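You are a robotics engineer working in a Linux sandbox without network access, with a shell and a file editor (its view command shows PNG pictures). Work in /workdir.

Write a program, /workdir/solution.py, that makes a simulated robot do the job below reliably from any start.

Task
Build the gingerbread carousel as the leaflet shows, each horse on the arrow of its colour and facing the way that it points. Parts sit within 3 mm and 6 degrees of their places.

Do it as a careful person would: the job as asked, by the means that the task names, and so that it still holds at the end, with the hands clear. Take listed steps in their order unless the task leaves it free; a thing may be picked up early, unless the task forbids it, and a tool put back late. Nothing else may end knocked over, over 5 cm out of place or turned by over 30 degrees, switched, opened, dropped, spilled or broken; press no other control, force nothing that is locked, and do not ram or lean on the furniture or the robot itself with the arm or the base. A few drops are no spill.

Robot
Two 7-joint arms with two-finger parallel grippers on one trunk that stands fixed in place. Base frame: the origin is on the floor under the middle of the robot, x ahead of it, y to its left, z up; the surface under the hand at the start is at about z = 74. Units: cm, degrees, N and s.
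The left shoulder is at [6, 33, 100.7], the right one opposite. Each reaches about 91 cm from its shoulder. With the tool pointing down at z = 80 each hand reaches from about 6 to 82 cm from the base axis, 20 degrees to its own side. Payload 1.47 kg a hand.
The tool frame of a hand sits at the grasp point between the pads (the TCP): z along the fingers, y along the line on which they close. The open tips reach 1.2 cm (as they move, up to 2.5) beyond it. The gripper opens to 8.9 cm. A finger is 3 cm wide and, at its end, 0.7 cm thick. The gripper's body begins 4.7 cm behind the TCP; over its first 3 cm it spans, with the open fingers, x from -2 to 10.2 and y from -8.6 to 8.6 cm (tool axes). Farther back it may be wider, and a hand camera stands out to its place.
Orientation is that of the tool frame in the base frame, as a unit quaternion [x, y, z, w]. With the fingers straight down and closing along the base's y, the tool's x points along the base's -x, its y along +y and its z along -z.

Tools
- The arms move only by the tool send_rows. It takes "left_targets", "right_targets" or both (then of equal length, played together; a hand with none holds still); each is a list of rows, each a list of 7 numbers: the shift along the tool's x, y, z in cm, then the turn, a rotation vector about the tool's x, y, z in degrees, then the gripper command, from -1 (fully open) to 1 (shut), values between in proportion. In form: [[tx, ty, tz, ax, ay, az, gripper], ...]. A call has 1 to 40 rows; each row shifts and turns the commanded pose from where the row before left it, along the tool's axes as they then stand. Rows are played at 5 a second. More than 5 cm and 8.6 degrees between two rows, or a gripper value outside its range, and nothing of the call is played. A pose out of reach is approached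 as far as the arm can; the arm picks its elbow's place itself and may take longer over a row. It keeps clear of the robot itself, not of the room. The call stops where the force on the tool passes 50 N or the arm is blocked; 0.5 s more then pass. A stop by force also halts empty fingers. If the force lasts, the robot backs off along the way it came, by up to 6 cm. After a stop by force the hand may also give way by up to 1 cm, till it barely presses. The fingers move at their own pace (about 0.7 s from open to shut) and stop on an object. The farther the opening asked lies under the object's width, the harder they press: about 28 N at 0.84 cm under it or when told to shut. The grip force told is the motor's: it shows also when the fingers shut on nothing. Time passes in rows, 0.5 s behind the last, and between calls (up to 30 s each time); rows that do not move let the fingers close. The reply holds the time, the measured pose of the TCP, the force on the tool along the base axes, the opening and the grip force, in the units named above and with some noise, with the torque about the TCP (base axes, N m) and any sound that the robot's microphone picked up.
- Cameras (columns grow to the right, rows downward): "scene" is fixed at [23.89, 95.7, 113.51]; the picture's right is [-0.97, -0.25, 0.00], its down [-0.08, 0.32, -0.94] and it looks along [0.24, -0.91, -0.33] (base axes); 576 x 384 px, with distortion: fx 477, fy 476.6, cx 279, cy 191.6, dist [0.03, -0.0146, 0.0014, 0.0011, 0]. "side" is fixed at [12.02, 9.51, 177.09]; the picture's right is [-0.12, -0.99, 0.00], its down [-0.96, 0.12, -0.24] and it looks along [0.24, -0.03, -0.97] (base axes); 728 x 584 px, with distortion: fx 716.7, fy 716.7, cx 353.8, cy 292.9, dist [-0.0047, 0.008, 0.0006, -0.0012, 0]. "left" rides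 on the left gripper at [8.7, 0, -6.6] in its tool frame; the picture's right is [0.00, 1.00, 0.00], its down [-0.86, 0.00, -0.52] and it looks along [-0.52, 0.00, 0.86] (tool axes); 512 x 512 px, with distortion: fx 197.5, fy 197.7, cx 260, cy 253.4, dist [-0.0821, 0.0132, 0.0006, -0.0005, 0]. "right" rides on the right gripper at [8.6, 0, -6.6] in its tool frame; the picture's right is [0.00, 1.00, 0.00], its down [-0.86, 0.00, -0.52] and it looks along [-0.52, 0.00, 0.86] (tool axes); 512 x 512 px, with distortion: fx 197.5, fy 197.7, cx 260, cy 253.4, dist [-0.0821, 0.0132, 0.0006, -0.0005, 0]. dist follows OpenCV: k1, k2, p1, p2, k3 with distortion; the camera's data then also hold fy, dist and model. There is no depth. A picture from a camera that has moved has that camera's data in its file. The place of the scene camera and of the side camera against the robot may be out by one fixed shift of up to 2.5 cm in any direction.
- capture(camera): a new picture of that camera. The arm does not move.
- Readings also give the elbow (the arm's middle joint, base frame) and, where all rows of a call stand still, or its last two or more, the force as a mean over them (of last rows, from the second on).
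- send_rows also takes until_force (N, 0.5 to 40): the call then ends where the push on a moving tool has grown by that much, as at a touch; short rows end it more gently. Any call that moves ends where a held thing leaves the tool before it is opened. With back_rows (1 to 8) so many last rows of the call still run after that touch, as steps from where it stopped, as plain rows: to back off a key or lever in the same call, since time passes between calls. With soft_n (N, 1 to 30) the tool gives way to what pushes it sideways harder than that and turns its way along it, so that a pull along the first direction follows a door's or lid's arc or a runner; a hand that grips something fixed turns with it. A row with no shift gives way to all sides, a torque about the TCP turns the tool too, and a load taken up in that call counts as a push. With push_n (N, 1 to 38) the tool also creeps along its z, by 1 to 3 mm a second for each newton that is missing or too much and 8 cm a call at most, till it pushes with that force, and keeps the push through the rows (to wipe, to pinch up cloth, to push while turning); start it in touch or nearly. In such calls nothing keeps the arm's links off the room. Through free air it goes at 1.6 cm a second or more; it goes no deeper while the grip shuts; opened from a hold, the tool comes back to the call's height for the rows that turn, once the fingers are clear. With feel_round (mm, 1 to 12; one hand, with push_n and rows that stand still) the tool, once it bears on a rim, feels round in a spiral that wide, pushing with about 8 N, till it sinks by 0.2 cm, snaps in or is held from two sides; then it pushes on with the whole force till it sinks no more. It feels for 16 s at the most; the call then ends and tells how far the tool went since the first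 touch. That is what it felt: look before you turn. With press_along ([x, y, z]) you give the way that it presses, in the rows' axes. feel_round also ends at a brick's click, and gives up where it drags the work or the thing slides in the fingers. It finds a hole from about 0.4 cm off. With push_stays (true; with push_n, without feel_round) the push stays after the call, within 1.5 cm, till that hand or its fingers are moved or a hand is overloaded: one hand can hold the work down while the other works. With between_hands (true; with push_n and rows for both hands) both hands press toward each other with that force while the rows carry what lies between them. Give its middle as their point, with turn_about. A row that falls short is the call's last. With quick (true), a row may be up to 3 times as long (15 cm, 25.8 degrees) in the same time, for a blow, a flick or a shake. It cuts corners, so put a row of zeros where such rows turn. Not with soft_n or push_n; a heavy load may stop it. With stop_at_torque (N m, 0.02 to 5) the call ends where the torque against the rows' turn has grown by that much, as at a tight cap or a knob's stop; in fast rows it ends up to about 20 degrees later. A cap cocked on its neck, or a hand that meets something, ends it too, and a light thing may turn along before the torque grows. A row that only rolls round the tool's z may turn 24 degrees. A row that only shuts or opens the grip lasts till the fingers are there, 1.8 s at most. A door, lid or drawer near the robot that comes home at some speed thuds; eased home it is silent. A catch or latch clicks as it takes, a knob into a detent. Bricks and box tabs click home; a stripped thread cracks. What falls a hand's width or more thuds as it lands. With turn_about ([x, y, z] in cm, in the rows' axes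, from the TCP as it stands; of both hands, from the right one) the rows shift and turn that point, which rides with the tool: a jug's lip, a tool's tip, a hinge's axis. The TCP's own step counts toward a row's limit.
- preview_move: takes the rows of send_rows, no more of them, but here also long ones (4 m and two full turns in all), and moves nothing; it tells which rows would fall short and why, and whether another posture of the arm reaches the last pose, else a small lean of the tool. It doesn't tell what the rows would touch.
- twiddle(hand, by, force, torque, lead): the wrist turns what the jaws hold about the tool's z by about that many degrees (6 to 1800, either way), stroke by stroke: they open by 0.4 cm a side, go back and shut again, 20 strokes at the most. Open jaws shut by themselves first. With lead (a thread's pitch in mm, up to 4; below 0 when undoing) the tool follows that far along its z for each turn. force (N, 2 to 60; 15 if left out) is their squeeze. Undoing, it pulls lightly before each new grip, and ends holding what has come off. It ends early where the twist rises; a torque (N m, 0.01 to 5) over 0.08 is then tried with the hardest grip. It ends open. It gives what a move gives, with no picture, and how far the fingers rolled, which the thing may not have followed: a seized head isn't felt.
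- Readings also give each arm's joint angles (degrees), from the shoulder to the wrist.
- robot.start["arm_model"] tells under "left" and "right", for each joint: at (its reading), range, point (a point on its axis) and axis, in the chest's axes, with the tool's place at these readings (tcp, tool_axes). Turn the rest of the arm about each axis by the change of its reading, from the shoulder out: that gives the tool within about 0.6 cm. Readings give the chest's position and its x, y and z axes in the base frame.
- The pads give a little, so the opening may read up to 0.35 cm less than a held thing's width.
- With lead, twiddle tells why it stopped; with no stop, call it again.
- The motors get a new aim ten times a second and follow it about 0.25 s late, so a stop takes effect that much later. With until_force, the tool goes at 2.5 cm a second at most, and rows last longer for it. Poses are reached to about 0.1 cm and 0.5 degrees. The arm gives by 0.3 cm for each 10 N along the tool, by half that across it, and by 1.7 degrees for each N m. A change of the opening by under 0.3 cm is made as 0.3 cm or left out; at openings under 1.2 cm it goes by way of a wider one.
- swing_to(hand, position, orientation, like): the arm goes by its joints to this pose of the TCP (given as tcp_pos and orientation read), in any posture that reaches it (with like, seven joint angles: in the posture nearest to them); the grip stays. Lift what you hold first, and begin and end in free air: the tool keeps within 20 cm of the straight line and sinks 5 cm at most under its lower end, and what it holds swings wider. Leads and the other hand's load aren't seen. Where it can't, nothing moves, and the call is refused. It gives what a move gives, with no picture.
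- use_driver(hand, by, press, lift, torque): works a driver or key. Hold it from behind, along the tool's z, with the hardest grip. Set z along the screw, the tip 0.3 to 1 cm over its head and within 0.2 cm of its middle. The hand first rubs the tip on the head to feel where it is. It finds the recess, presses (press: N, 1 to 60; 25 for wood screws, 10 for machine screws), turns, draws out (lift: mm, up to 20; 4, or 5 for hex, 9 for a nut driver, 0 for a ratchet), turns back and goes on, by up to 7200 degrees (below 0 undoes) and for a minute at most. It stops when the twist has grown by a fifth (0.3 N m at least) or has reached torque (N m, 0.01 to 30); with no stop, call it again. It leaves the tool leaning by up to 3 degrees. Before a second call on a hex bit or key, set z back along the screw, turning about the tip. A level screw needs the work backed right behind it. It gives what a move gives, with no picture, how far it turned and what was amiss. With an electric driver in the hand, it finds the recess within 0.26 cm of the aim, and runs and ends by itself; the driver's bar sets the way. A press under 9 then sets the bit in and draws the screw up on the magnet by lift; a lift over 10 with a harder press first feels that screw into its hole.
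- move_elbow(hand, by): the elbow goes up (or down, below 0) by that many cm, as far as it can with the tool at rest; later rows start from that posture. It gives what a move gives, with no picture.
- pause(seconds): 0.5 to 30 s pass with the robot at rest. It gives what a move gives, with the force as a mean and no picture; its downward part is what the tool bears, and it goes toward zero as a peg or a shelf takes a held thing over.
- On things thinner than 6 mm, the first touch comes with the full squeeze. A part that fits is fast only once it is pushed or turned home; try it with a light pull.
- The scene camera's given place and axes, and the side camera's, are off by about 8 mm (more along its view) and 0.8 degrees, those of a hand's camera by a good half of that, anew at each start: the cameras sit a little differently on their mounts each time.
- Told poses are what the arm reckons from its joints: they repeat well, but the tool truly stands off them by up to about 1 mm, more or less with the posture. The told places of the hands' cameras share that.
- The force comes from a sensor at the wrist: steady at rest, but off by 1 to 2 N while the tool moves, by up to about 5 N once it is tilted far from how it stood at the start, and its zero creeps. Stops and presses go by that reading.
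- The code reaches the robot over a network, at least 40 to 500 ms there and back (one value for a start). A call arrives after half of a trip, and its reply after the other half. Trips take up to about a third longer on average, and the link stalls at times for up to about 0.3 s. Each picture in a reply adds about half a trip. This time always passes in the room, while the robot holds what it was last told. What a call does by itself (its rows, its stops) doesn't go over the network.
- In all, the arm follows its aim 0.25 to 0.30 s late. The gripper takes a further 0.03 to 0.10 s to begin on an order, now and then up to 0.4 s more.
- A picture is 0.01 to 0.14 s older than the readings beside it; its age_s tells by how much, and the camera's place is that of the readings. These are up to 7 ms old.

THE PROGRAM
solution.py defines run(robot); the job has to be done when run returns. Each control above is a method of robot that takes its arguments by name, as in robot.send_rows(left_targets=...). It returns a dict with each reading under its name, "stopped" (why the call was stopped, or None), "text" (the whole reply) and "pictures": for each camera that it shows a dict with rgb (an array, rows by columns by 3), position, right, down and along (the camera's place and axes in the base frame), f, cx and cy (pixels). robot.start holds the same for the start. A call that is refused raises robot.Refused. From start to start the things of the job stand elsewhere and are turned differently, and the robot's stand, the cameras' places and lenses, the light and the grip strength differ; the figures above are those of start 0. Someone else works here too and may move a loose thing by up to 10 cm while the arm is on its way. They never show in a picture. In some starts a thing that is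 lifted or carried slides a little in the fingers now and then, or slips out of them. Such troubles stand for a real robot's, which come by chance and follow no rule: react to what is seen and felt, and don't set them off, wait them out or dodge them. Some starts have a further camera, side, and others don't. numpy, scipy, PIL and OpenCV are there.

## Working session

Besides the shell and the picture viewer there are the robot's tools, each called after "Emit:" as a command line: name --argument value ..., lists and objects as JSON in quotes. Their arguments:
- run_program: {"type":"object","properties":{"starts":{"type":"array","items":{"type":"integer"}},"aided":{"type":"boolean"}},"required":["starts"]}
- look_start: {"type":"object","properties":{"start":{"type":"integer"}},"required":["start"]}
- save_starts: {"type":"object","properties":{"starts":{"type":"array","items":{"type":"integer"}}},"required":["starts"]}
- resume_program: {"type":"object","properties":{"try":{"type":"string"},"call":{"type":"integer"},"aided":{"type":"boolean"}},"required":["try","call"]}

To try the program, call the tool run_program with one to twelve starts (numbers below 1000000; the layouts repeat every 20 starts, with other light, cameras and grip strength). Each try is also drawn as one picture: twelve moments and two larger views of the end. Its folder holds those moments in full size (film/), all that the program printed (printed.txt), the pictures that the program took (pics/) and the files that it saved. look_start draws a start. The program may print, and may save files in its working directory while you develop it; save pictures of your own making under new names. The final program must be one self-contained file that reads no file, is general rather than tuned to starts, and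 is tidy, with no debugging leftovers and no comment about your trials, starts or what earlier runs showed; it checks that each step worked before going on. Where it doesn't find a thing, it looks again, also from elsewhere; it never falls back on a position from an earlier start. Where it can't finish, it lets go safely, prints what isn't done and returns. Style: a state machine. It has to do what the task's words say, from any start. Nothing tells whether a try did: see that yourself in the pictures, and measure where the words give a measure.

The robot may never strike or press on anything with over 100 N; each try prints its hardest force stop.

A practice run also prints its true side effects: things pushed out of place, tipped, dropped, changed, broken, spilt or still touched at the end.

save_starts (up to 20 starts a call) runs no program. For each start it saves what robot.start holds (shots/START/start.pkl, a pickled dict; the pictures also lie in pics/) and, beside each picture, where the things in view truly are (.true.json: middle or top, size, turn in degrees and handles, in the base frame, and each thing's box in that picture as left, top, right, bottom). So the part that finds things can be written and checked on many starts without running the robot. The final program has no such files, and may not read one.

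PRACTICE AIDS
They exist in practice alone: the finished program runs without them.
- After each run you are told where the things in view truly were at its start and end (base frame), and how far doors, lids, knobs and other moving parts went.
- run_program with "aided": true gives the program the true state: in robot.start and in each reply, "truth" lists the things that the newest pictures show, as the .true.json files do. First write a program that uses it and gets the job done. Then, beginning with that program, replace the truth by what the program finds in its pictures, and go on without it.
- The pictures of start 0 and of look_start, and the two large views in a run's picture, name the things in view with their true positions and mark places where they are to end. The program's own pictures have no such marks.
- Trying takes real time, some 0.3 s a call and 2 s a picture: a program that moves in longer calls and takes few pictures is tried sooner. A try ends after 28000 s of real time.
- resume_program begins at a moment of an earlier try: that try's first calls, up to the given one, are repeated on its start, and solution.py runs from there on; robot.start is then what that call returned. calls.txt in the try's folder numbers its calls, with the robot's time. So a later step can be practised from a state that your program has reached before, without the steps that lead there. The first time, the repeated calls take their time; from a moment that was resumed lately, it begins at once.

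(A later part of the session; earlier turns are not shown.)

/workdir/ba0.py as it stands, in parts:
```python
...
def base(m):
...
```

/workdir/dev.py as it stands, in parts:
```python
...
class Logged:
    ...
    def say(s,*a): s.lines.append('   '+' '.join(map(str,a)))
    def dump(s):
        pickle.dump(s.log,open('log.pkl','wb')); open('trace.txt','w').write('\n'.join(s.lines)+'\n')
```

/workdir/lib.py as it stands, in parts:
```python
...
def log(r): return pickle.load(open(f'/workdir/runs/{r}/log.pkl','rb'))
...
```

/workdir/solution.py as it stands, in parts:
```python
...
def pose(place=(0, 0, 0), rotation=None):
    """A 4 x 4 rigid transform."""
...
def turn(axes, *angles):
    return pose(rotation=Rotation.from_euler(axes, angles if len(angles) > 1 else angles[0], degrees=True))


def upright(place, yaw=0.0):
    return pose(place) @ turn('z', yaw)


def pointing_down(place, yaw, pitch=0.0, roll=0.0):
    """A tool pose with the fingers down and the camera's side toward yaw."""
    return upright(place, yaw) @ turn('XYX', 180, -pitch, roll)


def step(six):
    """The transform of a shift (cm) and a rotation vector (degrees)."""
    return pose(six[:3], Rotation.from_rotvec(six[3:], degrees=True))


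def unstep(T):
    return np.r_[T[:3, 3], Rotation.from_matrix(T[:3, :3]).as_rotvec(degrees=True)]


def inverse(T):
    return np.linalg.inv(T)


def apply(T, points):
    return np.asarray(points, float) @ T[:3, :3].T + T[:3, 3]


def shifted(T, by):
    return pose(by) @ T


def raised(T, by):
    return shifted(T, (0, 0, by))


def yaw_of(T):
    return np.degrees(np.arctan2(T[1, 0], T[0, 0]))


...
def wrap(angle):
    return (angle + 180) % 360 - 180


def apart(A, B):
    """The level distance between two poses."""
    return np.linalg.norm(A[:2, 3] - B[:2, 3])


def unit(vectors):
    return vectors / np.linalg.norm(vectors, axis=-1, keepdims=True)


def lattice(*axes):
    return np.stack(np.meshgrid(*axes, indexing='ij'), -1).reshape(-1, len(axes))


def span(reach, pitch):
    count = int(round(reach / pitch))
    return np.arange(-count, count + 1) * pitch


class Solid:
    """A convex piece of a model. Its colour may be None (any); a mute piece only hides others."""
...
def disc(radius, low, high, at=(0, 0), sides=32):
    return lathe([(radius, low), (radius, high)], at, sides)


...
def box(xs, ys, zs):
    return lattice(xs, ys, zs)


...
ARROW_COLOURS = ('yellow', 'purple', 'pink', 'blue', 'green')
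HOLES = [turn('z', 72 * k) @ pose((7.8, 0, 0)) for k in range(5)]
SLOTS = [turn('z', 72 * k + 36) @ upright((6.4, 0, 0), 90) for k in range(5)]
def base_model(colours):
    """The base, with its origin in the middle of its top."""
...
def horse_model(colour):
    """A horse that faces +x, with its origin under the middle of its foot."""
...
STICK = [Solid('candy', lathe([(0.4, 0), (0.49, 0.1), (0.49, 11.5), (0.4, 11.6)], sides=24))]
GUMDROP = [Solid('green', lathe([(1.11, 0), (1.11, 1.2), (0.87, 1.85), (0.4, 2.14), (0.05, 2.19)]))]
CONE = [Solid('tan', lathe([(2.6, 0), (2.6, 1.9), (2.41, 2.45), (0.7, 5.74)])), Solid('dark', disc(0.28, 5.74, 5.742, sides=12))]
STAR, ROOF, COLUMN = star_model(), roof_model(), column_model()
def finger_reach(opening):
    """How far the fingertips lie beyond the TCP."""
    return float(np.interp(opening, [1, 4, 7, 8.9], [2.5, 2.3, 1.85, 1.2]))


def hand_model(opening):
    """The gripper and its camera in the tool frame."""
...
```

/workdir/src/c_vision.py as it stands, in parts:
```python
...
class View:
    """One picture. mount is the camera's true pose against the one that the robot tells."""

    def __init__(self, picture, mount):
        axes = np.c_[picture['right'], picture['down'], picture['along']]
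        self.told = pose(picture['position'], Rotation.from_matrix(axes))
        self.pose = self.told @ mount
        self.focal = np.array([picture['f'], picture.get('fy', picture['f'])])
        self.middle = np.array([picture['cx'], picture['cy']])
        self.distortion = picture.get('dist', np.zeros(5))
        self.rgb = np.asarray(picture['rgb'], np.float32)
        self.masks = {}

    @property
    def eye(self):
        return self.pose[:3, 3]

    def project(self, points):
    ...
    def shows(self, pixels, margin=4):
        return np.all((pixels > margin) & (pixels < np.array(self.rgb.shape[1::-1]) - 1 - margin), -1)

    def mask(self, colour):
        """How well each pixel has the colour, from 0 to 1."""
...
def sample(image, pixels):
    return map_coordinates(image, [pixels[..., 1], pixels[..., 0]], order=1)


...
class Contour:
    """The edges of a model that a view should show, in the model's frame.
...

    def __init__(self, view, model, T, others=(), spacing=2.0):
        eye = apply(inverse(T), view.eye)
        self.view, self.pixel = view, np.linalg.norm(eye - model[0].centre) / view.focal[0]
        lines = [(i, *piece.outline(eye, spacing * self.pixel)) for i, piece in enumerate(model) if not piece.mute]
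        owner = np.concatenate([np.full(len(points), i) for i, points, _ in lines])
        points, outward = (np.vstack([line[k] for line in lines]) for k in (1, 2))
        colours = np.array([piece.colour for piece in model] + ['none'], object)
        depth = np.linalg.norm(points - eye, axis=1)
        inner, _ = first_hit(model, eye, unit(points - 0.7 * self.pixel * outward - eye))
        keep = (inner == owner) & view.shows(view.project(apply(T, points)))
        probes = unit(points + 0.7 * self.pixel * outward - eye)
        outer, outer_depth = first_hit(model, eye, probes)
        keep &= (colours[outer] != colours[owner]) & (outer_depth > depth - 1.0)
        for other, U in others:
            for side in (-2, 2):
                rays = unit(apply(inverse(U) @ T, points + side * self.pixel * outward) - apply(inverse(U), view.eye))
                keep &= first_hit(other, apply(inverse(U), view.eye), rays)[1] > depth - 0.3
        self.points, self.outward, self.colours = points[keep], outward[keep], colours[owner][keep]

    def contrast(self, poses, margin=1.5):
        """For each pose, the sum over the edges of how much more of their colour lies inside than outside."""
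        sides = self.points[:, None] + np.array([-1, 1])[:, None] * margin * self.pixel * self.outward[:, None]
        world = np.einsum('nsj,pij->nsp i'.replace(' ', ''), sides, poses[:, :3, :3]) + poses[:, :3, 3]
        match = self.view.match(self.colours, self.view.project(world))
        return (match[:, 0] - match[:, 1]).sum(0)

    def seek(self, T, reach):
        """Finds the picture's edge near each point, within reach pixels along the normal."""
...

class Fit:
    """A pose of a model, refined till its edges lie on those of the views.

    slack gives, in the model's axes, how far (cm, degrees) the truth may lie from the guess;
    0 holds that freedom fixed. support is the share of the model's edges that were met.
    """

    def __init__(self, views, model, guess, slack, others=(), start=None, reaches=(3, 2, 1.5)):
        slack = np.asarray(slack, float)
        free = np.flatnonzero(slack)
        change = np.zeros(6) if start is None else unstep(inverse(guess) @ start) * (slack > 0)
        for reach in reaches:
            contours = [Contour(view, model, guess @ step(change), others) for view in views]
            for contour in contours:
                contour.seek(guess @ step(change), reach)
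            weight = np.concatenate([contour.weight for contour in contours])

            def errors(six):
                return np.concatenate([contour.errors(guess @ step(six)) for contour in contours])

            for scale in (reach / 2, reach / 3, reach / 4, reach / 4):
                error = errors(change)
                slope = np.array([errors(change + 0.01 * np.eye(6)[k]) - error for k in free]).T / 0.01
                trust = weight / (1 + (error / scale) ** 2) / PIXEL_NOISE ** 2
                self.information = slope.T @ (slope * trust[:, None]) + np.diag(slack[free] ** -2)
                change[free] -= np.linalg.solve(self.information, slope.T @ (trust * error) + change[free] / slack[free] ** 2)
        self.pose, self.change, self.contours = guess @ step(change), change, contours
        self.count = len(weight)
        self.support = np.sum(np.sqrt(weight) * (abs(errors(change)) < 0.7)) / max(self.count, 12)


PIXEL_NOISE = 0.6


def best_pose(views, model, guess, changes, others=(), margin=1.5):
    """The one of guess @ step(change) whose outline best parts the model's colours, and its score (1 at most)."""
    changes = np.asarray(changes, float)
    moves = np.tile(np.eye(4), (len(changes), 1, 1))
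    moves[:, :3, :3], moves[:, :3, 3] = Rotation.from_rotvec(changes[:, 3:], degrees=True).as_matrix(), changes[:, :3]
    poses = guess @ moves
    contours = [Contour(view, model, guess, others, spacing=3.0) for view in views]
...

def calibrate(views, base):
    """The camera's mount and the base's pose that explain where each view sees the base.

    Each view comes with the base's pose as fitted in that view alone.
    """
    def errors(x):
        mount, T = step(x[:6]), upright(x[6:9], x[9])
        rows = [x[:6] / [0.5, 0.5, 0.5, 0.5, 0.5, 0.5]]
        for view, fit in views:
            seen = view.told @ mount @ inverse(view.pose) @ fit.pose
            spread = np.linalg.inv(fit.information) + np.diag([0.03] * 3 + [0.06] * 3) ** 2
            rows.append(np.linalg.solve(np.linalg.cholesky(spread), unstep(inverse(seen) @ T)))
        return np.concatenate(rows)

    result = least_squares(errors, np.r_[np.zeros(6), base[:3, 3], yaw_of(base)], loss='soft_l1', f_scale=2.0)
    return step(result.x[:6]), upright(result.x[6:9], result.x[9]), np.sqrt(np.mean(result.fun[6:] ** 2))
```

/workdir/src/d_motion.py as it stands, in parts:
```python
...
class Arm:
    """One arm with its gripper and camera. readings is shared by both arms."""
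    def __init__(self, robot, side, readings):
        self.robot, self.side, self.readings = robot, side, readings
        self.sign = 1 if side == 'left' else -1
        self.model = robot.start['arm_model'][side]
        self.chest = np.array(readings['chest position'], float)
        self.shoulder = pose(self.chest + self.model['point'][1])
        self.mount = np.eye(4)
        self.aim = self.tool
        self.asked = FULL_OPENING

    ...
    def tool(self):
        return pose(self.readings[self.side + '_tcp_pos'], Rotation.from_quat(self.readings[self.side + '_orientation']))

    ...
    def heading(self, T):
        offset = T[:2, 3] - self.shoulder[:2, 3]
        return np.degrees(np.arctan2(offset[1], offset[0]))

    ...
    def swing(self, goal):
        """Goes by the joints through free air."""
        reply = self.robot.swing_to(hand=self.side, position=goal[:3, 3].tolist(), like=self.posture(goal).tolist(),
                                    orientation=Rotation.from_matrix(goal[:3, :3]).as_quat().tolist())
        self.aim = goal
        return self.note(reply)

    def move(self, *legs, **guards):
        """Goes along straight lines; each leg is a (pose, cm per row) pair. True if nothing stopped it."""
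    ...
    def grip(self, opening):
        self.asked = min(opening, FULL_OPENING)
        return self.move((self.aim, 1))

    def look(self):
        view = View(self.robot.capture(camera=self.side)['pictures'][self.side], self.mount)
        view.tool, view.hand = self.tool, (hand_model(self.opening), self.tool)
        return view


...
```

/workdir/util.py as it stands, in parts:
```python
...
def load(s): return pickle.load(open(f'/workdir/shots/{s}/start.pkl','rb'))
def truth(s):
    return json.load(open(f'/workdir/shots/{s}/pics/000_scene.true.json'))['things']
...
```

```bash
cd /workdir
python - <<'E'
s=open('/workdir/src/c_vision.py').read()
a=s.index('class Fit:'); b=s.index('def calibrate')
s=s[:a]+'''class Fit:
    """A pose of a model, refined till its edges lie on those of the views.

    slack says how far (cm, degrees) the truth may lie from the guess, along and about the axes of
    pivot (the model's own if left out); 0 holds a freedom fixed. support is the share of the
    model's edges that were met.
    """
    NOISE = 0.6

    def __init__(self, views, model, guess, slack, others=(), pivot=None, reaches=(3, 2, 1.5)):
        pivot = guess if pivot is None else pivot
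        slack, change, rest = np.asarray(slack, float), np.zeros(6), inverse(pivot) @ guess
        free = np.flatnonzero(slack)
        for reach in reaches:
            contours = [Contour(view, model, pivot @ step(change) @ rest, others) for view in views]
            for contour in contours:
                contour.seek(pivot @ step(change) @ rest, reach)
            weight = np.concatenate([contour.weight for contour in contours])

            def errors(six):
                return np.concatenate([contour.errors(pivot @ step(six) @ rest) for contour in contours])

            for scale in (reach / 2, reach / 3, reach / 4, reach / 4):
                error = errors(change)
                slope = np.array([errors(change + 0.01 * np.eye(6)[k]) - error for k in free]).T / 0.01
                trust = weight / (1 + (error / scale) ** 2) / self.NOISE ** 2
                self.information = slope.T @ (slope * trust[:, None]) + np.diag(slack[free] ** -2)
                change[free] -= np.linalg.solve(self.information, slope.T @ (trust * error) + change[free] / slack[free] ** 2)
        self.pose, self.change, self.contours, self.count = pivot @ step(change) @ rest, change, contours, len(weight)
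        self.support = float(np.sum(np.sqrt(weight) * (abs(errors(change)) < 0.8)) / max(self.count, 12))


def best_pose(views, model, guess, changes, others=(), pivot=None, margin=1.5):
    """Of the changes to guess, the one whose outline best parts the model's colours, and its score (1 at most)."""
    pivot = guess if pivot is None else pivot
    moves = np.tile(np.eye(4), (len(changes), 1, 1))
    moves[:, :3, :3], moves[:, :3, 3] = Rotation.from_rotvec(changes[:, 3:], degrees=True).as_matrix(), changes[:, :3]
    poses = pivot @ moves @ inverse(pivot) @ guess
    contours = [Contour(view, model, guess, others, spacing=2.5) for view in views]
    scores = sum(contour.contrast(poses, margin) for contour in contours)
    return poses[scores.argmax()], float(scores.max() / max(10, sum(len(contour.points) for contour in contours)))


def level_changes(reach, pitch, yaws=(0,)):
    return lattice(span(reach, pitch), span(reach, pitch), [0], [0], [0], yaws)


GRID_X, GRID_Y = np.arange(12, 80, 0.4), np.arange(-70, 70, 0.4)


def likely_places(views, marks, height, spacing):
    """Places on the table, best first, where the views show a thing's marks.

    A mark is (colour, height over the thing's origin, radius of a ring, share of it in that colour).
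    """
    total, seen = 0, 0
    for view in views:
        score, inside = 0, True
        for colour, z, radius, share in marks:
            pixels = view.project(lattice(GRID_X, GRID_Y, [height + z])).reshape(len(GRID_X), len(GRID_Y), 2)
            ring = abs(np.hypot(*np.meshgrid(*[span(radius + 0.8, 0.4)] * 2)) - radius) < 0.25 + 0.11 * radius
            score += np.minimum(cv2.filter2D(sample(view.mask(colour), pixels), -1, ring / ring.sum()) / share, 1.5)
            inside &= view.shows(pixels) & (pixels[..., 1] < view.open_rows)
        total, seen = total + inside * np.minimum(score / len(marks), 1.2), seen + inside
    score = cv2.GaussianBlur(total / (seen + 0.3), (0, 0), 0.7)
    places = []
    while score.max() > 0.25 and len(places) < 14:
        i, j = np.unravel_index(score.argmax(), score.shape)
        places.append(np.array([GRID_X[i], GRID_Y[j], height]))
        score[np.hypot(GRID_X[:, None] - GRID_X[i], GRID_Y - GRID_Y[j]) < spacing] = 0
    return places


'''+s[b:]
s=s.replace("""        self.masks = {}

    @property""","""        self.masks, self.others, self.open_rows = {}, [], len(self.rgb)

    @property""")
s=s.replace("        for other, U in others:","        for other, U in [*others, *view.others]:")
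s=s.replace("""    def __init__(self, picture, mount):
        axes = np.c_[picture['right'], picture['down'], picture['along']]
        self.told = pose(picture['position'], Rotation.from_matrix(axes))""","""    def __init__(self, picture, mount=np.eye(4), offset=(0, 0, 0)):
        axes = np.c_[picture['right'], picture['down'], picture['along']]
        self.told = pose(np.add(picture['position'], offset), Rotation.from_matrix(axes))""")
s=s.replace("np.einsum('nsj,pij->nsp i'.replace(' ', ''), sides","np.einsum('nsj,pij->nspi', sides")
s=s.replace("spacing=2.0):","spacing=1.5):")
open('/workdir/src/c_vision.py','w').write(s)
s=open('/workdir/src/d_motion.py').read()
s=s.replace("""        self.mount = np.eye(4)
""","""        self.mount, self.offset = np.eye(4), np.zeros(3)
""")
s=s.replace("return pose(self.readings[self.side + '_tcp_pos'], Rotation","return pose(self.readings[self.side + '_tcp_pos'] + self.offset, Rotation")
s=s.replace("position=goal[:3, 3].tolist(), like","position=(goal[:3, 3] - self.offset).tolist(), like")
s=s.replace("""        view = View(self.robot.capture(camera=self.side)['pictures'][self.side], self.mount)
        view.tool, view.hand = self.tool, (hand_model(self.opening), self.tool)
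        return view
""","""        view = View(self.robot.capture(camera=self.side)['pictures'][self.side], self.mount, self.offset)
        view.others, view.open_rows = [(hand_model(self.opening), self.tool)], 0.6 * len(view.rgb)
        return view

    def lower(self, goal, pace, force):
        \"\"\"Goes to goal under a force guard. True if it got there, False if it was stopped twice at one height.\"\"\"
        height = None
        while not self.move((goal, pace), until_force=force):
            if self.tool[2, 3] < goal[2, 3] + 0.12:
                break
            if height is not None and height - self.tool[2, 3] < 0.15:
                return False
            height = self.tool[2, 3]
        return True
""")
open('/workdir/src/d_motion.py','w').write(s)
E
cat > src/e_job.py <<'E'
# ----------------------------------------------------------------------------------- the job

BASE_HEIGHT = 78.4      # first guess at the base's top; the calibration measures it
BOARD = -3.0            # the board's top, from the base's top


class Kind:
    """What is known of one kind of part. Heights count from its origin, which is at its bottom."""

    def __init__(self, name, model, marks, waits, racked, hold, openings, sinks, symmetry=0):
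        self.name, self.model, self.marks = name, model, marks
        self.waits = waits              # height of its origin at the start, from the base's top
        self.racked = racked            # how deep it stands in its rack
        self.hold = hold                # height of the TCP in the grip
        self.clear, self.width, self.pinch = openings   # on the way down, on the part, and as asked for the grip
        self.sinks = sinks              # how far it goes down from the first touch of its seat
        self.symmetry = symmetry        # the turn that leaves it the same; 0 if it is round
        self.points = np.vstack([piece.points for piece in model])
        self.height = self.points[:, 2].max()
        self.radius = np.hypot(*self.points[:, :2].T).max()
        self.flat = symmetry >= 180


def horse_kind(colour):
    return Kind(colour + ' horse', horse_model(colour), [(colour, 4.2, 0, 0.8), (colour, 4.6, 0.8, 0.3)],
                -2.4, 1.0, 5.5, (2.0, 0.89, 0.70), 1.6, 360)


KINDS = {
    'column': Kind('column', COLUMN, [('tan', z, 0.8, 0.7) for z in (1, 3, 5, 7, 9)], BOARD, 0, 8.8, (5.0, 3.6, 3.45), 1.6),
    'stick': Kind('stick', STICK, [('red', z, 0, 0.4) for z in np.arange(2.2, 11.5, 0.6)], -1.6, 1.6, 10.0, (2.2, 1.0, 0.74), 1.6),
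    'roof': Kind('roof', ROOF, [('brown', 0.8, 4.5, 0.8), ('brown', 0.8, 7, 0.8), ('white', 0, 11.5, 0.8)],
                 BOARD, 0, 3.45, (5.4, 4.0, 3.5), 2.0, 72),
    'gumdrop': Kind('gumdrop', GUMDROP, [('green', 0.8, 0.4, 0.9), ('green', 1.6, 0, 0.9)], BOARD, 0, 2.85, (3.5, 2.23, 2.08), 1.2),
    'cone': Kind('cone', CONE, [('tan', 1, 1.6, 0.9), ('tan', 3, 0.8, 0.9), ('tan', 5, 0, 0.9)], BOARD, 0, 2.75, (6.5, 5.21, 5.08), 1.6),
    'star': Kind('star', STAR, [('yellow', 3.6, 0, 0.9), ('yellow', 3.9, 0.5, 0.6)], -1.6, 1.7, 5.5, (2.0, 0.8, 0.63), 1.6, 180),
}
BASE_MARKS = [(colour, 0, 6.4, 0.05) for colour in ARROW_COLOURS] + [('brown', 0, 3.4, 0.8)]


class Part:
    """One part. seat is its place in the base's frame; pose is where it was last seen (None: unknown)."""

    def __init__(self, kind, seat):
        self.kind, self.seat, self.pose, self.placed, self.tries = kind, seat, None, False, 0

    def shapes(self):
        """The part and, while it waits there, the top of its rack, as (model, pose) pairs."""
        if self.placed or not self.kind.racked:
            return [(self.kind.model, self.pose)]
        return [(self.kind.model, self.pose), ([Solid(None, disc(2.2, -0.5, self.kind.racked, sides=8))], self.pose)]


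def hand_clearance(tool, opening, points):
    """The least gap between points and the room that the hand sweeps as it comes down to this pose."""
    tip, half = finger_reach(opening), opening / 2
    blocks = [(-1.55, 1.55, half + 0.75, tip), (-1, 1, half + 1.5, tip - 0.8), (-1.4, 1.4, half + 3.3, tip - 4.2),
              (-1.4, 1.4, 5.8 + 0.32 * opening, tip - 5.3), (-3, 3.5, 5.9, -4.7), (-6, 6, 6, -7.3), (3, 10.6, 2.6, -5.8)]
    x, y, z = apply(inverse(tool), points).T
    return min(np.max([back - x, x - front, abs(y) - side, z - low], axis=0).min(initial=9) for back, front, side, low in blocks)


class Job:
    """The state machine: each state is a method that returns the next one."""

    def __init__(self, robot):
        self.robot, readings = robot, dict(robot.start)
        self.arms = [Arm(robot, 'right', readings), Arm(robot, 'left', readings)]
        self.arm = self.part = self.grasp = self.base = None
        self.parts, self.parked = [], set()

    def run(self):
        state = self.find_base
        while state:
            state = state()

    # ---- what is where

    def shapes(self, but=None):
        """Everything of known place but one part, as (model, pose) pairs."""
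        shapes = [(self.base_model[:1], self.base)]
        for part in self.parts:
            if part.pose is not None:
                shapes += part.shapes()[1 if part is but else 0:]
        return shapes

    def obstacles(self, but=None):
        return np.vstack([apply(self.base, disc(10.8, BOARD, -2.5) + disc(9.5, -1, 0))]
                         + [apply(part.pose, part.kind.points) for part in self.parts if part.pose is not None and part is not but])

    def free_height(self):
        """The TCP's height from which an empty hand may swing anywhere."""
        return max(self.obstacles()[:, 2].max(), self.base[2, 3] + 10) + 7.5

    def park(self, arm):
        if arm not in self.parked:
            self.rise(arm)
            y = arm.sign * max(28 if arm.side == 'right' else 45, arm.sign * self.base[1, 3] + 42)
            arm.swing(pointing_down((35, y, self.base[2, 3] + 30), 0))
            self.parked.add(arm)

    def use(self, arm):
        """Gives the room over the table to one arm."""
        self.park(self.arms[1 - self.arms.index(arm)])
        self.parked.discard(arm)
        self.arm = arm

    def rise(self, arm):
        if arm.aim[2, 3] < self.free_height() - 0.5:
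            arm.move((raised(arm.aim, self.free_height() - arm.aim[2, 3]), 3))

    def travel(self, goal):
        """Takes the empty hand to goal's place and turn, at a height clear of everything."""
        self.rise(self.arm)
        return self.arm.swing(raised(goal, max(0, self.free_height() - goal[2, 3])))

    def base_in(self, views, place):
        """The base's pose near a place, with the first hole after the green arrow on its x axis, and its arrows' colours."""
        plain = base_model([None] * 5)
        found = [best_pose([view], plain, upright(place), level_changes(2.1, 0.3, np.arange(-36, 36, 3)), margin=2) + (view,) for view in views]
        T, score, view = max(found, key=lambda entry: entry[1])
        heads = np.array([view.project(apply(T @ slot, box((1.9, 2.2), (-0.4, 0.4), [0]))) for slot in SLOTS])
        match = np.array([sample(view.mask(colour), heads).mean(1) for colour in ARROW_COLOURS])
        colours = [ARROW_COLOURS[k] for k in match.argmax(0)]
        if len(set(colours)) < 5 or match.max(0).min() < 0.3:
            return None
        first = (colours.index('green') + 1) % 5
        return T @ turn('z', 72 * first), colours[first:] + colours[:first]

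    def recognise(self, views, kind, place):
        """The best pose and score of a part of this kind near a place."""
        best = None, -1
        for yaw in np.arange(0, kind.symmetry or 1, 15 if kind.flat else 6):
            guess = Part(kind, None)
            guess.pose = upright(place, yaw)
            found = best_pose(views, kind.model, guess.pose, level_changes(0.9, 0.3), guess.shapes()[1:], margin=2)
            best = max(best, found, key=lambda entry: entry[1])
        return best

    def refine(self, views, part, reach=0.6):
        """Measures a standing part near where it was seen. None if it isn't there."""
        kind, others = part.kind, self.shapes(but=part)
        T, _ = best_pose(views, kind.model, part.pose, level_changes(reach, 0.15, span(6, 3) if kind.symmetry else [0]), others)
        fit = Fit(views, kind.model, T, (0.3, 0.3, 0.02, 0, 0, 3 if kind.symmetry else 0), others)
        return fit.pose if fit.support > 0.4 else None

    def spot(self, views):
        """Gives every part of unknown place the best place at which the views show one of its kind."""
        for kind in dict.fromkeys(part.kind for part in self.parts if part.pose is None):
            found = []
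            for place in likely_places(views, kind.marks, self.base[2, 3] + kind.waits, max(2.2, kind.radius)):
                taken = [(self.base, 10.5)] + [(p.pose, 9 if p.kind is KINDS['roof'] else 1) for p in self.parts if p.pose is not None]
                if all(apart(pose(place), T) > radius + 0.8 for T, radius in taken):
                    near = sorted((view for view in views if view.shows(view.project(place), 25)),
                                  key=lambda view: np.linalg.norm(view.eye - place))[:3]
                    if near:
                        found.append(self.recognise(near, kind, place))
            found = sorted((entry for entry in found if entry[1] > 0.1), key=lambda entry: -entry[1])
            wanted = [part for part in self.parts if part.kind is kind and part.pose is None]
            for part, (T, _) in zip(wanted, sorted(found[:len(wanted)], key=lambda entry: apart(entry[0], self.base))):
                part.pose = T

    # ---- getting ready

    def find_base(self):
        views = [View(picture) for picture in self.robot.start['pictures'].values()]
        for place in likely_places(views, BASE_MARKS, BASE_HEIGHT, 8)[:3]:
            found = self.base_in(views, place)
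            if found:
                self.base, colours = found
                self.base_model = base_model(colours)
                self.list_parts(colours)
                return self.calibrate_cameras
        return self.give_up

    def list_parts(self, colours):
        """The parts in the leaflet's order."""
        seats = [(horse_kind(colour), raised(slot, -1.6)) for colour, slot in zip(colours, SLOTS)]
        seats += [(KINDS['column'], pose((0, 0, -1.6)))] + [(KINDS['stick'], raised(HOLES[k], -1.6)) for k in (1, 2, 0, 3, 4)]
        seats += [(KINDS['roof'], pose((0, 0, 8.0)))] + [(KINDS['gumdrop'], raised(hole, 8.8)) for hole in HOLES]
        seats += [(KINDS['cone'], pose((0, 0, 8.8))), (KINDS['star'], upright((0, 0, 12.94), 90))]
        self.parts = [Part(kind, seat) for kind, seat in seats]

    def calibrate_cameras(self):
        """Each hand camera sees the base from six sides, which shows how it sits on its mount."""
        overview = []
        for arm in self.arms:
            self.use(arm)
            inward = unit((arm.shoulder[:3, 3] - self.base[:3, 3]) * [1, 1, 0])
            fits = []
            for yaw, pitch, roll, back, height in ((120, 0, 0, 6, 26.6), (50, 0, 25, 6, 26.6), (0, -12, 0, 12, 29.6),
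                                                   (-50, 0, -25, 6, 26.6), (-110, 0, 0, 8, 25.6), (-160, 25, 0, 0, 26.6)):
                tool = pointing_down((0, 0, 0), arm.heading(self.base) + arm.sign * yaw, pitch, -arm.sign * roll)
                sight = apply(tool, (-0.25, 0, 0.97))
                self.travel(shifted(tool, self.base[:3, 3] + sight * height / sight[2] - apply(tool, CAMERA) + back * inward))
                view = arm.look()
                T, _ = best_pose([view], self.base_model, self.base, level_changes(3, 0.25, span(3, 3)), margin=2)
                fit = Fit([view], self.base_model, T, (1, 1, 1, 2, 2, 2), reaches=(4, 3, 2, 1.5))
                if fit.support > 0.6:
                    fits.append((view, fit))
            arm.mount, base, misfit = calibrate(fits, self.base)
            if arm is self.arms[0]:
                self.base = base
            arm.offset = self.base[:3, 3] - base[:3, 3]
            arm.aim = shifted(arm.aim, arm.offset)
            overview += self.overview(0)
        self.spot(overview)
        return self.choose

    def overview(self, turn_of_hand):
        """Two pictures of the working arm's side of the table."""
        views = []
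        for ahead, aside in ((-13, 18), (-1, 30)):
            self.travel(pointing_down(self.base[:3, 3] + (ahead, self.arm.sign * aside, 24), turn_of_hand))
            views.append(self.arm.look())
        return views

    # ---- one part

    def choose(self):
        """Takes the next part, the arm for it, and the hand's turn at both ends."""
        self.part = part = next((part for part in self.parts if not part.placed), None)
        if part is None:
            return self.finish
        if part.pose is None:
            return self.search
        part.tries += 1
        if part.tries > 5:
            return self.give_up
        kind, seat, points = part.kind, self.base @ part.seat, self.obstacles(but=part)

        def cost(arm, T, yaw):
            tool = pointing_down(T[:3, 3] + (0, 0, kind.hold), yaw)
            twist, reach = abs(wrap(yaw - arm.heading(T))), apart(T, arm.shoulder)
            return (20 * max(0, 1.0 - hand_clearance(tool, kind.clear, points)) + twist / 300 + max(0, twist - 150) / 4
                    + max(0, reach - 62) / 3 + max(0, 24 - reach) / 3 + reach / 100)

        plans = []
        for arm in self.arms:
            picks = yaw_of(part.pose) + np.arange(0, 360, 180 if kind.flat else 72 if kind.symmetry else 15)
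            pick_costs = [cost(arm, part.pose, yaw) for yaw in picks]
            if kind.symmetry:
                plans += [(price + cost(arm, seat, yaw + turned), arm, yaw, yaw + turned) for price, yaw in zip(pick_costs, picks)
                          for turned in yaw_of(seat) - yaw_of(part.pose) + np.arange(0, 360, kind.symmetry)]
            else:
                plans += [(min(pick_costs) + cost(arm, seat, yaw), arm, picks[np.argmin(pick_costs)], yaw) for yaw in picks]
        _, arm, self.pick_yaw, self.place_yaw = min(plans, key=lambda plan: plan[0] + 0.3 * (plan[1] is not self.arm))
        self.use(arm)
        return self.inspect_posts if kind is KINDS['roof'] else self.approach

    def search(self):
        """Looks for the part from several places."""
        for turn_of_hand in (0, 90, -90):
            for arm in sorted(self.arms, key=lambda arm: arm is not self.arm):
                self.use(arm)
                self.spot(self.overview(turn_of_hand))
                if self.part.pose is not None:
                    return self.choose
        return self.give_up

    def inspect_posts(self):
        """The roof hides its seat, so the arm that will carry it measures the base and the sticks first."""
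        views = []
        for aside in (-7, 7):
            self.travel(pointing_down(self.base[:3, 3] + (0, 0, 20), self.place_yaw) @ pose((-8.7, aside, 0)))
            views.append(self.arm.look())
        self.base = self.fit_base(views).pose
        for part in self.parts:
            if part.placed and part.kind is KINDS['stick']:
                part.pose = Fit(views, STICK, self.base @ part.seat, (0.04, 0.04, 0.03, 2, 2, 0), self.shapes(but=part)).pose
        return self.approach

    def fit_base(self, views):
        return Fit(views, self.base_model, self.base, (0.3, 0.3, 0.04, 0, 0, 0.5), self.shapes()[1:])

    def approach(self):
        """Measures the part from above and once more from just over it."""
        arm, part, kind = self.arm, self.part, self.part.kind
        self.travel(pointing_down(part.pose[:3, 3], self.pick_yaw))
        arm.asked = kind.clear
        for height in (kind.height + 3.8, None):
            seen = self.refine([arm.look()], part)
            if seen is None:
                part.pose = None
                return self.choose
            self.pick_yaw += wrap(yaw_of(seen) - yaw_of(part.pose))
            self.place_yaw = self.place_yaw
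            part.pose = seen
            if height:
                arm.move((pointing_down(seen[:3, 3] + (0, 0, height), self.pick_yaw), 2.5))
        return self.take

    def take(self):
        arm, part, kind = self.arm, self.part, self.part.kind
        goal = pointing_down(part.pose[:3, 3] + (0, 0, kind.hold), self.pick_yaw)
        arm.move((raised(goal, kind.height + 3.1 - kind.hold), 0.5))
        if not arm.lower(goal, 0.5, 4):
            self.rise(arm)
            return self.choose
        arm.grip(kind.pinch)
        if not self.holds():
            arm.grip(kind.clear)
            self.rise(arm)
            return self.choose
        self.grasp = inverse(arm.tool) @ part.pose
        self.grasp[1, 3] = 0
        part.pose = None
        return self.carry

    def holds(self):
        kind = self.part.kind
        return self.arm.squeeze > 0.8 and kind.pinch - 0.1 < self.arm.opening < kind.width + 0.25

    def carry(self):
        """Lifts the part and takes it over its seat, just clear of what stands on the way."""
        arm, kind = self.arm, self.part.kind
        start, goal = arm.aim, pointing_down((0, 0, 0), self.place_yaw)
        entry = raised(self.base @ self.part.seat, kind.sinks)
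        goal = shifted(goal, entry[:3, 3] - (goal @ self.grasp)[:3, 3])
        points, way = self.obstacles(), goal[:2, 3] - start[:2, 3]
        along = np.clip((points[:, :2] - start[:2, 3]) @ way / (way @ way), 0, 1)
        aside = np.linalg.norm(points[:, :2] - start[:2, 3] - along[:, None] * way, axis=1)
        height = max(points[aside < kind.radius + 3.5, 2].max(initial=0) + kind.hold + 1.5, points[aside < 13, 2].max(initial=0) - 2,
                     goal[2, 3] + 3, start[2, 3] + kind.racked + 2)
        first, last = (arm.heading(T) + wrap(yaw_of(T) - arm.heading(T)) for T in (start, goal))
        stations = [pointing_down((*(start[:2, 3] + share * way), height), first + share * (last - first)) for share in (0, 0.5, 1)]
        arm.move((raised(start, kind.racked + 0.4), 0.5), *[(station, 2.5) for station in stations])
        if not self.holds():
            return self.lost
        arm.lower(raised(goal, 3), 0.5, 3)
        self.probes = 0
        return self.line_up

    def seat_in(self, view):
        """Where the part's origin is to end, as this view shows it."""
        part, kind = self.part, self.part.kind
        held = [(kind.model, self.arm.tool @ self.grasp)]
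        if kind is KINDS['roof']:
            return self.base @ part.seat
        if part.seat[2, 3] < 0:
            view.others += held
            self.base = self.fit_base([view]).pose
            return self.base @ part.seat
        name = {'gumdrop': 'stick', 'cone': 'roof', 'star': 'cone'}[kind.name]
        host = min((other for other in self.parts if other.kind.name == name), key=lambda other: apart(other.seat, part.seat))
        slack = (0.03, 0.03, 0.02, 1.5, 1.5, 0) if name == 'stick' else (0.2, 0.2, 0.03, 0, 0, 0.5 * (name == 'roof'))
        host.pose = Fit([view], host.kind.model, host.pose, slack, self.shapes(but=host) + held).pose
        top = apply(host.pose, (0, 0, host.kind.height))
        return upright((*top[:2], (self.base @ part.seat)[2, 3]), yaw_of(self.base @ part.seat))

    def line_up(self):
        """Measures the held part and its seat in one picture and works out the tool's pose at the first touch."""
        arm, kind = self.arm, self.part.kind
        view, tool = arm.look(), arm.tool
        pads = tool @ pose((0, 0, 1.2))
        slack = (0.08, 0.05, 0.03, 0.4, 0.6, 0.6 if kind.symmetry else 0)
        fit = Fit([view], kind.model, tool @ self.grasp, slack, pivot=pads)
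        self.grasp = inverse(tool) @ fit.pose
        self.seat = seat = self.seat_in(view)
        held = fit.pose
        turned = (yaw_of(seat) - yaw_of(held) + kind.symmetry / 2) % kind.symmetry - kind.symmetry / 2 if kind.symmetry else 0
        change = upright(seat[:3, 3] + (0, 0, kind.sinks), turned) @ pose(-held[:3, 3])
        self.entry = change @ arm.aim
        return self.insert

    def miss(self):
        """Where the held part's origin is, from the middle of its seat's mouth."""
        return (self.arm.tool @ self.grasp)[:3, 3] - self.seat[:3, 3] - (0, 0, self.part.kind.sinks)

    def insert(self):
        """Lowers the part into its seat; where it lands on the rim, it tries the places around."""
        arm, kind = self.arm, self.part.kind
        ring = [(0, 0)] + [(radius * np.cos(a), radius * np.sin(a)) for radius, count in ((0.13, 6), (0.26, 12))
                           for a in np.arange(count) * 2 * np.pi / count]
        arm.move((raised(self.entry, 1.6), 0.6), (raised(self.entry, 0.9), 0.35))
        for offset in ring:
            goal = shifted(arm.aim, np.r_[offset, 0] - self.miss())
            arm.move((raised(goal, 0.5), 0.2), (raised(goal, -kind.sinks - 0.1), 0.15), until_force=2.5)
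            depth = -self.miss()[2]
            if depth > 0.45 * kind.sinks:
                if depth < kind.sinks - 0.2:
                    arm.move((raised(goal, -kind.sinks - 0.1), 0.15), until_force=4)
                return self.release
            arm.move((raised(arm.aim, depth + 0.9), 0.35))
        return self.give_up

    def release(self):
        arm, part = self.arm, self.part
        arm.grip(part.kind.clear)
        arm.move((raised(arm.aim, part.kind.height - part.kind.hold + 4), 1.2))
        part.pose, part.placed = self.seat, True
        return self.check

    def check(self):
        part = self.part
        fit = Fit([self.arm.look()], part.kind.model, part.pose, (0.06, 0.06, 0.2, 1.5, 1.5, 2 if part.kind.symmetry else 0), self.shapes(but=part))
        return self.choose

    def lost(self):
        self.arm.grip(self.part.kind.clear)
        return self.choose

    def finish(self):
        for arm in self.arms:
            self.park(arm)

    def give_up(self):
        print('Not done:', ', '.join(part.kind.name for part in self.parts if not part.placed))


CAMERA = (8.7, 0, -6.6)


def run(robot):
    Job(robot).run()
E
cat > devrun.py <<'E'
import traceback
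def run(robot):
    r=Logged(robot); job=Job(r)
    init=Fit.__init__; bp=best_pose; fits=[]
    names={id(k.model):n for n,k in KINDS.items()}
    def fit(s,views,model,guess,slack,*a,**k):
        init(s,views,model,guess,slack,*a,**k)
        r.say('fit',names.get(id(model),'base' if len(model)==22 else 'horse'),f'sup {s.support:.2f} n {s.count}',s.change,'at',s.pose[:3,3],f'yaw {yaw_of(s.pose):.1f}')
        if r.log: r.log[-1].setdefault('fits',[]).append(dict(name=names.get(id(model),'base' if len(model)==22 else 'horse'),pose=s.pose,guess=guess,sup=s.support,uv=s.contours[-1].view.project(apply(s.pose,s.contours[-1].points)),w=s.contours[-1].weight,e=s.contours[-1].errors(s.pose)))
    Fit.__init__=fit
    states=[]
    try:
        state=job.find_base
        while state:
            r.tag=state.__name__+(' '+job.part.kind.name if job.part else ''); t=time.process_time()
            states.append((r.n,r.tag)); nxt=state()
            extra=''
            if state.__name__=='insert': extra=f'miss {job.miss()}'
            if state.__name__=='choose' and job.part is not None and hasattr(job,'pick_yaw'): extra=f'{job.part.kind.name} {job.arm.side} {job.pick_yaw:.0f} {job.place_yaw:.0f}'
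            if state.__name__ in('calibrate_cameras','search'): extra=str([(p.kind.name,None if p.pose is None else ((inverse(job.base)@p.pose)[:2,3].round(1).tolist(),round(yaw_of(p.pose)))) for p in job.parts if not p.placed])+str([(unstep(a.mount),a.offset) for a in job.arms])
            r.lines.append(f'== {r.tag} -> {nxt and nxt.__name__} cpu {time.process_time()-t:.1f} {extra}')
            if r.log: r.log[-1].setdefault('ctx',dict(mounts={a.side:(a.mount,a.offset) for a in job.arms},base=job.base,grasp=job.grasp,parts=[(p.kind.name,p.pose,p.placed) for p in job.parts]))
            state=nxt
    except BaseException:
        r.lines.append(traceback.format_exc()); raise
    finally:
        r.dump(); print('real',round(time.time()-r.t0),'s')
E
cat > t.py <<'E'
from lib import *
cal=pickle.load(open('cal8.pkl','rb'))
class Fake:
    def __init__(s,st): s.start=st
for s in range(20):
    t0=time.time(); j=Job(Fake(load(s))); n=j.find_base(); t=truth(s)[0]
    print(s,n.__name__,None if j.base is None else (j.base[:3,3]-t['centre'],round(yaw_of(j.base))),round(time.time()-t0,1))
    if s in(0,1,3,19):
        t0=time.time(); j.base=cal[s,'right'][1]
        V=[View(p,cal[s,p['cam']][0],j.base[:3,3]-cal[s,p['cam']][1][:3,3]) for p in log(f'008_start{s}') if p['tag']=='over']
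        for v in V: v.open_rows=307
        rec=j.recognise
        def r2(views,kind,place):
            o=rec(views,kind,place); print('    ',kind.name,(place-j.base[:3,3])[:2],round(o[1],2),round(yaw_of(o[0]))); return o
        if s<2: j.recognise=r2
        j.spot(V); print([(p.kind.name,None if p.pose is None else ((inverse(j.base)@p.pose)[:2,3].round(1).tolist(),round(yaw_of(p.pose)))) for p in j.parts],round(time.time()-t0,1))
E
python t.py
```

```text
0 calibrate_cameras (array([ 0.3, -0.9,  1.5]), 0) 8.6
     yellow horse [-11.433 -16.897] 0.32 180
     yellow horse [  2.967 -22.897] 0.83 180
     yellow horse [-12.633 -19.297] 0.12 105
     yellow horse [  3.367 -37.697] 0.37 0
     yellow horse [ 23.367 -48.097] 0.09 -120
     purple horse [  3.367 -28.097] 0.85 0
     pink horse [  2.967 -33.297] 0.89 180
     blue horse [  2.967 -17.697] 0.8 0
     green horse [  2.967 -38.497] 0.8 0
     green horse [-14.233   2.303] 0.2 -150
     green horse [-14.233  -6.897] 0.19 -30
     green horse [-14.633   7.103] 0.19 30
     green horse [-14.233  -2.497] 0.19 -45
     green horse [-13.033  -0.097] 0.11 -150
     green horse [-13.033   4.703] 0.09 -120
     green horse [-14.233 -12.097] 0.14 150
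     green horse [-14.233  12.303] 0.14 -150
     green horse [-12.233  -4.497] 0.1 150
     column [-13.833  25.903] 0.08 0
     column [-15.033  16.303] 0.12 0
     column [-15.833  24.703] 0.05 0
     column [-15.833  27.103] 0.1 0
     column [-11.433  26.303] 0.05 0
     column [-13.033  17.503] 0.02 0
     column [  6.967 -50.497] 0.03 0
     column [  6.967 -48.097] 0.02 0
     column [-17.033  15.103] 0.06 0
     column [  4.567 -46.497] 0.03 0
     column [  7.367 -45.697] 0.03 0
     column [  4.567 -50.897] 0.03 0
     column [  6.967 -52.897] 0.02 0
     column [  3.367 -48.497] 0.01 0
     stick [-11.433 -40.097] 0.46 0
     roof [ 0.167 30.303] 0.09 60
     roof [-1.033 20.703] 0.02 0
     roof [-9.433 29.103] 0.02 0
     roof [-23.433  38.303] 0.02 48
     roof [-7.033  9.103] 0.02 0
     roof [-35.033  43.503] 0.04 42
     roof [ 8.167 24.703] 0.03 0
     roof [-5.433 38.303] 0.02 12
     roof [-29.433  30.703] 0.02 42
     gumdrop [-16.633  -0.097] 0.98 0
     gumdrop [-16.633   5.103] 0.98 0
     gumdrop [-16.633  -5.297] 0.98 0
     gumdrop [-16.633 -10.497] 0.97 0
     gumdrop [-16.633  10.303] 0.98 0
     gumdrop [  4.967 -41.297] 0.25 0
     cone [-15.433  26.303] 0.7 0
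     cone [-13.033  25.103] 0.16 0
     cone [-17.433  24.303] 0.28 0
     cone [-13.033  27.903] 0.11 0
     cone [  4.967 -50.897] 0.06 0
     cone [-15.033  23.103] 0.13 0
     cone [  7.367 -52.897] 0.06 0
     cone [-17.033  14.703] 0.14 0
     cone [  2.967 -54.897] 0.06 0
     cone [  4.967 -48.097] 0.07 0
     cone [ 20.567 -55.697] 0.12 0
     cone [18.167 12.703] 0.11 0
     cone [  5.767 -55.297] 0.09 0
     star [-11.033 -16.897] 0.93 0
     star [-12.633 -18.497] 0.3 30
[('yellow horse', ([3.0, -22.9], 180)), ('purple horse', ([3.1, -28.1], 0)), ('pink horse', ([3.0, -33.3], 180)), ('blue horse', ([3.0, -17.4], 0)), ('green horse', ([3.0, -38.5], 0)), ('column', ([-15.0, 16.9], 0)), ('stick', ([-11.4, -40.1], 0)), ('stick', None), ('stick', None), ('stick', None), ('stick', None), ('roof', None), ('gumdrop', ([-16.6, -0.1], 0)), ('gumdrop', ([-16.6, -5.0], 0)), ('gumdrop', ([-16.6, 5.1], 0)), ('gumdrop', ([-16.6, -10.2], 0)), ('gumdrop', ([-16.6, 10.3], 0)), ('cone', ([-15.7, 26.0], 0)), ('star', ([-11.3, -16.9], 0))] 15.9
1 calibrate_cameras (array([ 0. , -2.3,  1.5]), 0) 6.5
     yellow horse [-11.325 -16.985] 0.32 -165
     yellow horse [  3.075 -22.985] 0.72 180
     yellow horse [-12.525 -19.385] 0.12 105
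     yellow horse [  4.275 -38.185] 0.31 0
     purple horse [  3.475 -27.785] 0.76 0
     pink horse [  3.075 -32.985] 0.77 180
     blue horse [  3.075 -17.785] 0.71 0
     green horse [  3.075 -38.185] 0.73 0
     green horse [-14.525   2.215] 0.18 -120
     green horse [-14.525  -2.585] 0.21 -30
     green horse [-14.525   7.015] 0.19 30
     green horse [-14.525  -6.985] 0.21 -15
     green horse [-12.925  -0.185] 0.11 -150
     green horse [-12.925   4.615] 0.1 -135
     green horse [-14.125 -12.185] 0.14 135
     green horse [-14.125  12.215] 0.13 -150
     green horse [-12.525  -4.585] 0.09 120
     column [-14.125  25.815] 0.11 0
     column [  4.275 -44.985] 0.07 0
     column [-15.325  16.215] 0.11 0
     column [  6.275 -46.185] 0.05 0
     column [  1.875 -44.985] 0.04 0
     column [-11.725  25.815] 0.07 0
     column [  3.075 -46.985] 0.03 0
     column [-16.525  25.815] 0.08 0
     column [  6.275 -43.785] 0.02 0
     column [  5.075 -48.185] 0.02 0
     column [  3.075 -42.985] 0.06 0
     column [  0.675 -46.985] 0.03 0
     column [  7.875 -47.785] 0.02 0
     column [ -0.525 -44.985] 0.03 0
     roof [-0.125 30.215] 0.08 66
     roof [ 1.075 20.615] 0.02 36
     roof [-29.325  68.215] 0.03 18
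     roof [-9.725 29.015] 0.03 18
     roof [-36.525  59.415] 0.01 30
     roof [-35.325  49.815] 0.0 0
     roof [ 9.475 29.015] 0.02 18
     roof [-5.725 38.215] 0.02 18
     gumdrop [-16.525  -5.385] 0.93 0
     gumdrop [-16.525 -10.585] 0.95 0
     gumdrop [-16.525  -0.185] 0.94 0
     gumdrop [-16.525   5.015] 0.96 0
     gumdrop [-16.525  10.215] 0.98 0
     gumdrop [  5.075 -40.985] 0.21 0
     cone [-15.725  25.815] 0.53 0
     cone [-12.925  26.215] 0.16 0
     cone [  4.275 -45.385] 0.1 0
     cone [  4.275 -48.185] 0.08 0
     cone [-14.125  23.415] 0.06 0
     cone [  1.875 -46.585] 0.1 0
     cone [  6.675 -46.985] 0.12 0
     cone [  1.875 -49.385] 0.09 0
     cone [  7.875 -49.385] 0.08 0
     cone [20.275 15.415] 0.14 0
     cone [-18.525  25.815] 0.14 0
     cone [  1.875 -43.785] 0.05 0
     cone [ 21.475 -46.985] 0.12 0
     star [-10.925 -16.985] 0.87 0
     star [-12.125 -18.985] 0.25 120
[('yellow horse', ([3.0, -22.7], 180)), ('purple horse', ([3.0, -28.1], 0)), ('pink horse', ([2.9, -33.3], 180)), ('blue horse', ([3.0, -17.5], 0)), ('green horse', ([3.2, -38.5], 0)), ('column', ([-14.6, 16.6], 0)), ('stick', None), ('stick', None), ('stick', None), ('stick', None), ('stick', None), ('roof', None), ('gumdrop', ([-16.8, -0.1], 0)), ('gumdrop', ([-16.8, 5.1], 0)), ('gumdrop', ([-16.9, -5.3], 0)), ('gumdrop', ([-16.8, 10.3], 0)), ('gumdrop', ([-16.9, -10.2], 0)), ('cone', ([-15.9, 25.9], 0)), ('star', ([-11.3, -16.9], 0))] 13.8
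2 give_up None 20.4
3 calibrate_cameras (array([1.2, 0.9, 1.5]), 0) 7.4
[('yellow horse', ([3.0, -22.9], 180)), ('purple horse', ([3.0, -28.1], 0)), ('pink horse', ([3.1, -33.3], 180)), ('blue horse', ([3.0, -17.4], 0)), ('green horse', ([3.2, -38.5], 0)), ('column', ([-15.1, 16.9], 0)), ('stick', None), ('stick', None), ('stick', None), ('stick', None), ('stick', None), ('roof', None), ('gumdrop', ([-16.8, -0.1], 0)), ('gumdrop', ([-16.7, -5.3], 0)), ('gumdrop', ([-16.9, 5.1], 0)), ('gumdrop', ([-16.6, 10.3], 0)), ('gumdrop', ([-16.8, -10.5], 0)), ('cone', ([-15.6, 25.9], 0)), ('star', ([-11.5, -16.8], 0))] 16.3
4 calibrate_cameras (array([0.4, 0.2, 1.5]), 0) 6.4
5 calibrate_cameras (array([0.1, 0.2, 1.5]), 0) 4.5
6 calibrate_cameras (array([-0.8, -0.9,  1.5]), 0) 6.9
7 calibrate_cameras (array([-0.2, -0.1,  1.5]), 0) 7.3
8 give_up None 15.5
9 calibrate_cameras (array([ 0.8, -0.1,  1.5]), 0) 5.8
10 calibrate_cameras (array([0.4, 1.5, 1.5]), 0) 6.9
11 calibrate_cameras (array([0.5, 1. , 1.5]), 0) 7.4
12 calibrate_cameras (array([ 0.7, -0.1,  1.5]), 0) 5.4
13 calibrate_cameras (array([ 0.1, -1.8,  1.5]), 0) 6.2
14 calibrate_cameras (array([ 0. , -0.2,  1.5]), 0) 7.7
15 calibrate_cameras (array([-0.2,  0.9,  1.5]), 0) 5.7
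16 calibrate_cameras (array([-0.1, -1.8,  1.5]), 0) 6.7
17 calibrate_cameras (array([-0.2, -0.3,  1.5]), 0) 6.9
18 calibrate_cameras (array([0.1, 0.1, 1.5]), 0) 7.3
19 calibrate_cameras (array([0.1, 0.3, 1.5]), 0) 6.6
[('yellow horse', ([3.1, -22.9], 180)), ('purple horse', ([3.1, -28.1], 0)), ('pink horse', ([3.0, -33.3], 180)), ('blue horse', ([3.1, -17.4], 0)), ('green horse', ([3.2, -38.5], 0)), ('column', ([-15.0, 16.8], 0)), ('stick', ([-11.5, -40.1], 0)), ('stick', None), ('stick', None), ('stick', None), ('stick', None), ('roof', None), ('gumdrop', ([-16.9, 0.1], 0)), ('gumdrop', ([-16.6, 5.1], 0)), ('gumdrop', ([-16.9, -5.1], 0)), ('gumdrop', ([-16.6, 10.5], 0)), ('gumdrop', ([-16.8, -10.2], 0)), ('cone', ([-15.8, 25.9], 0)), ('star', ([-11.5, -17.0], 0))] 13.6
```

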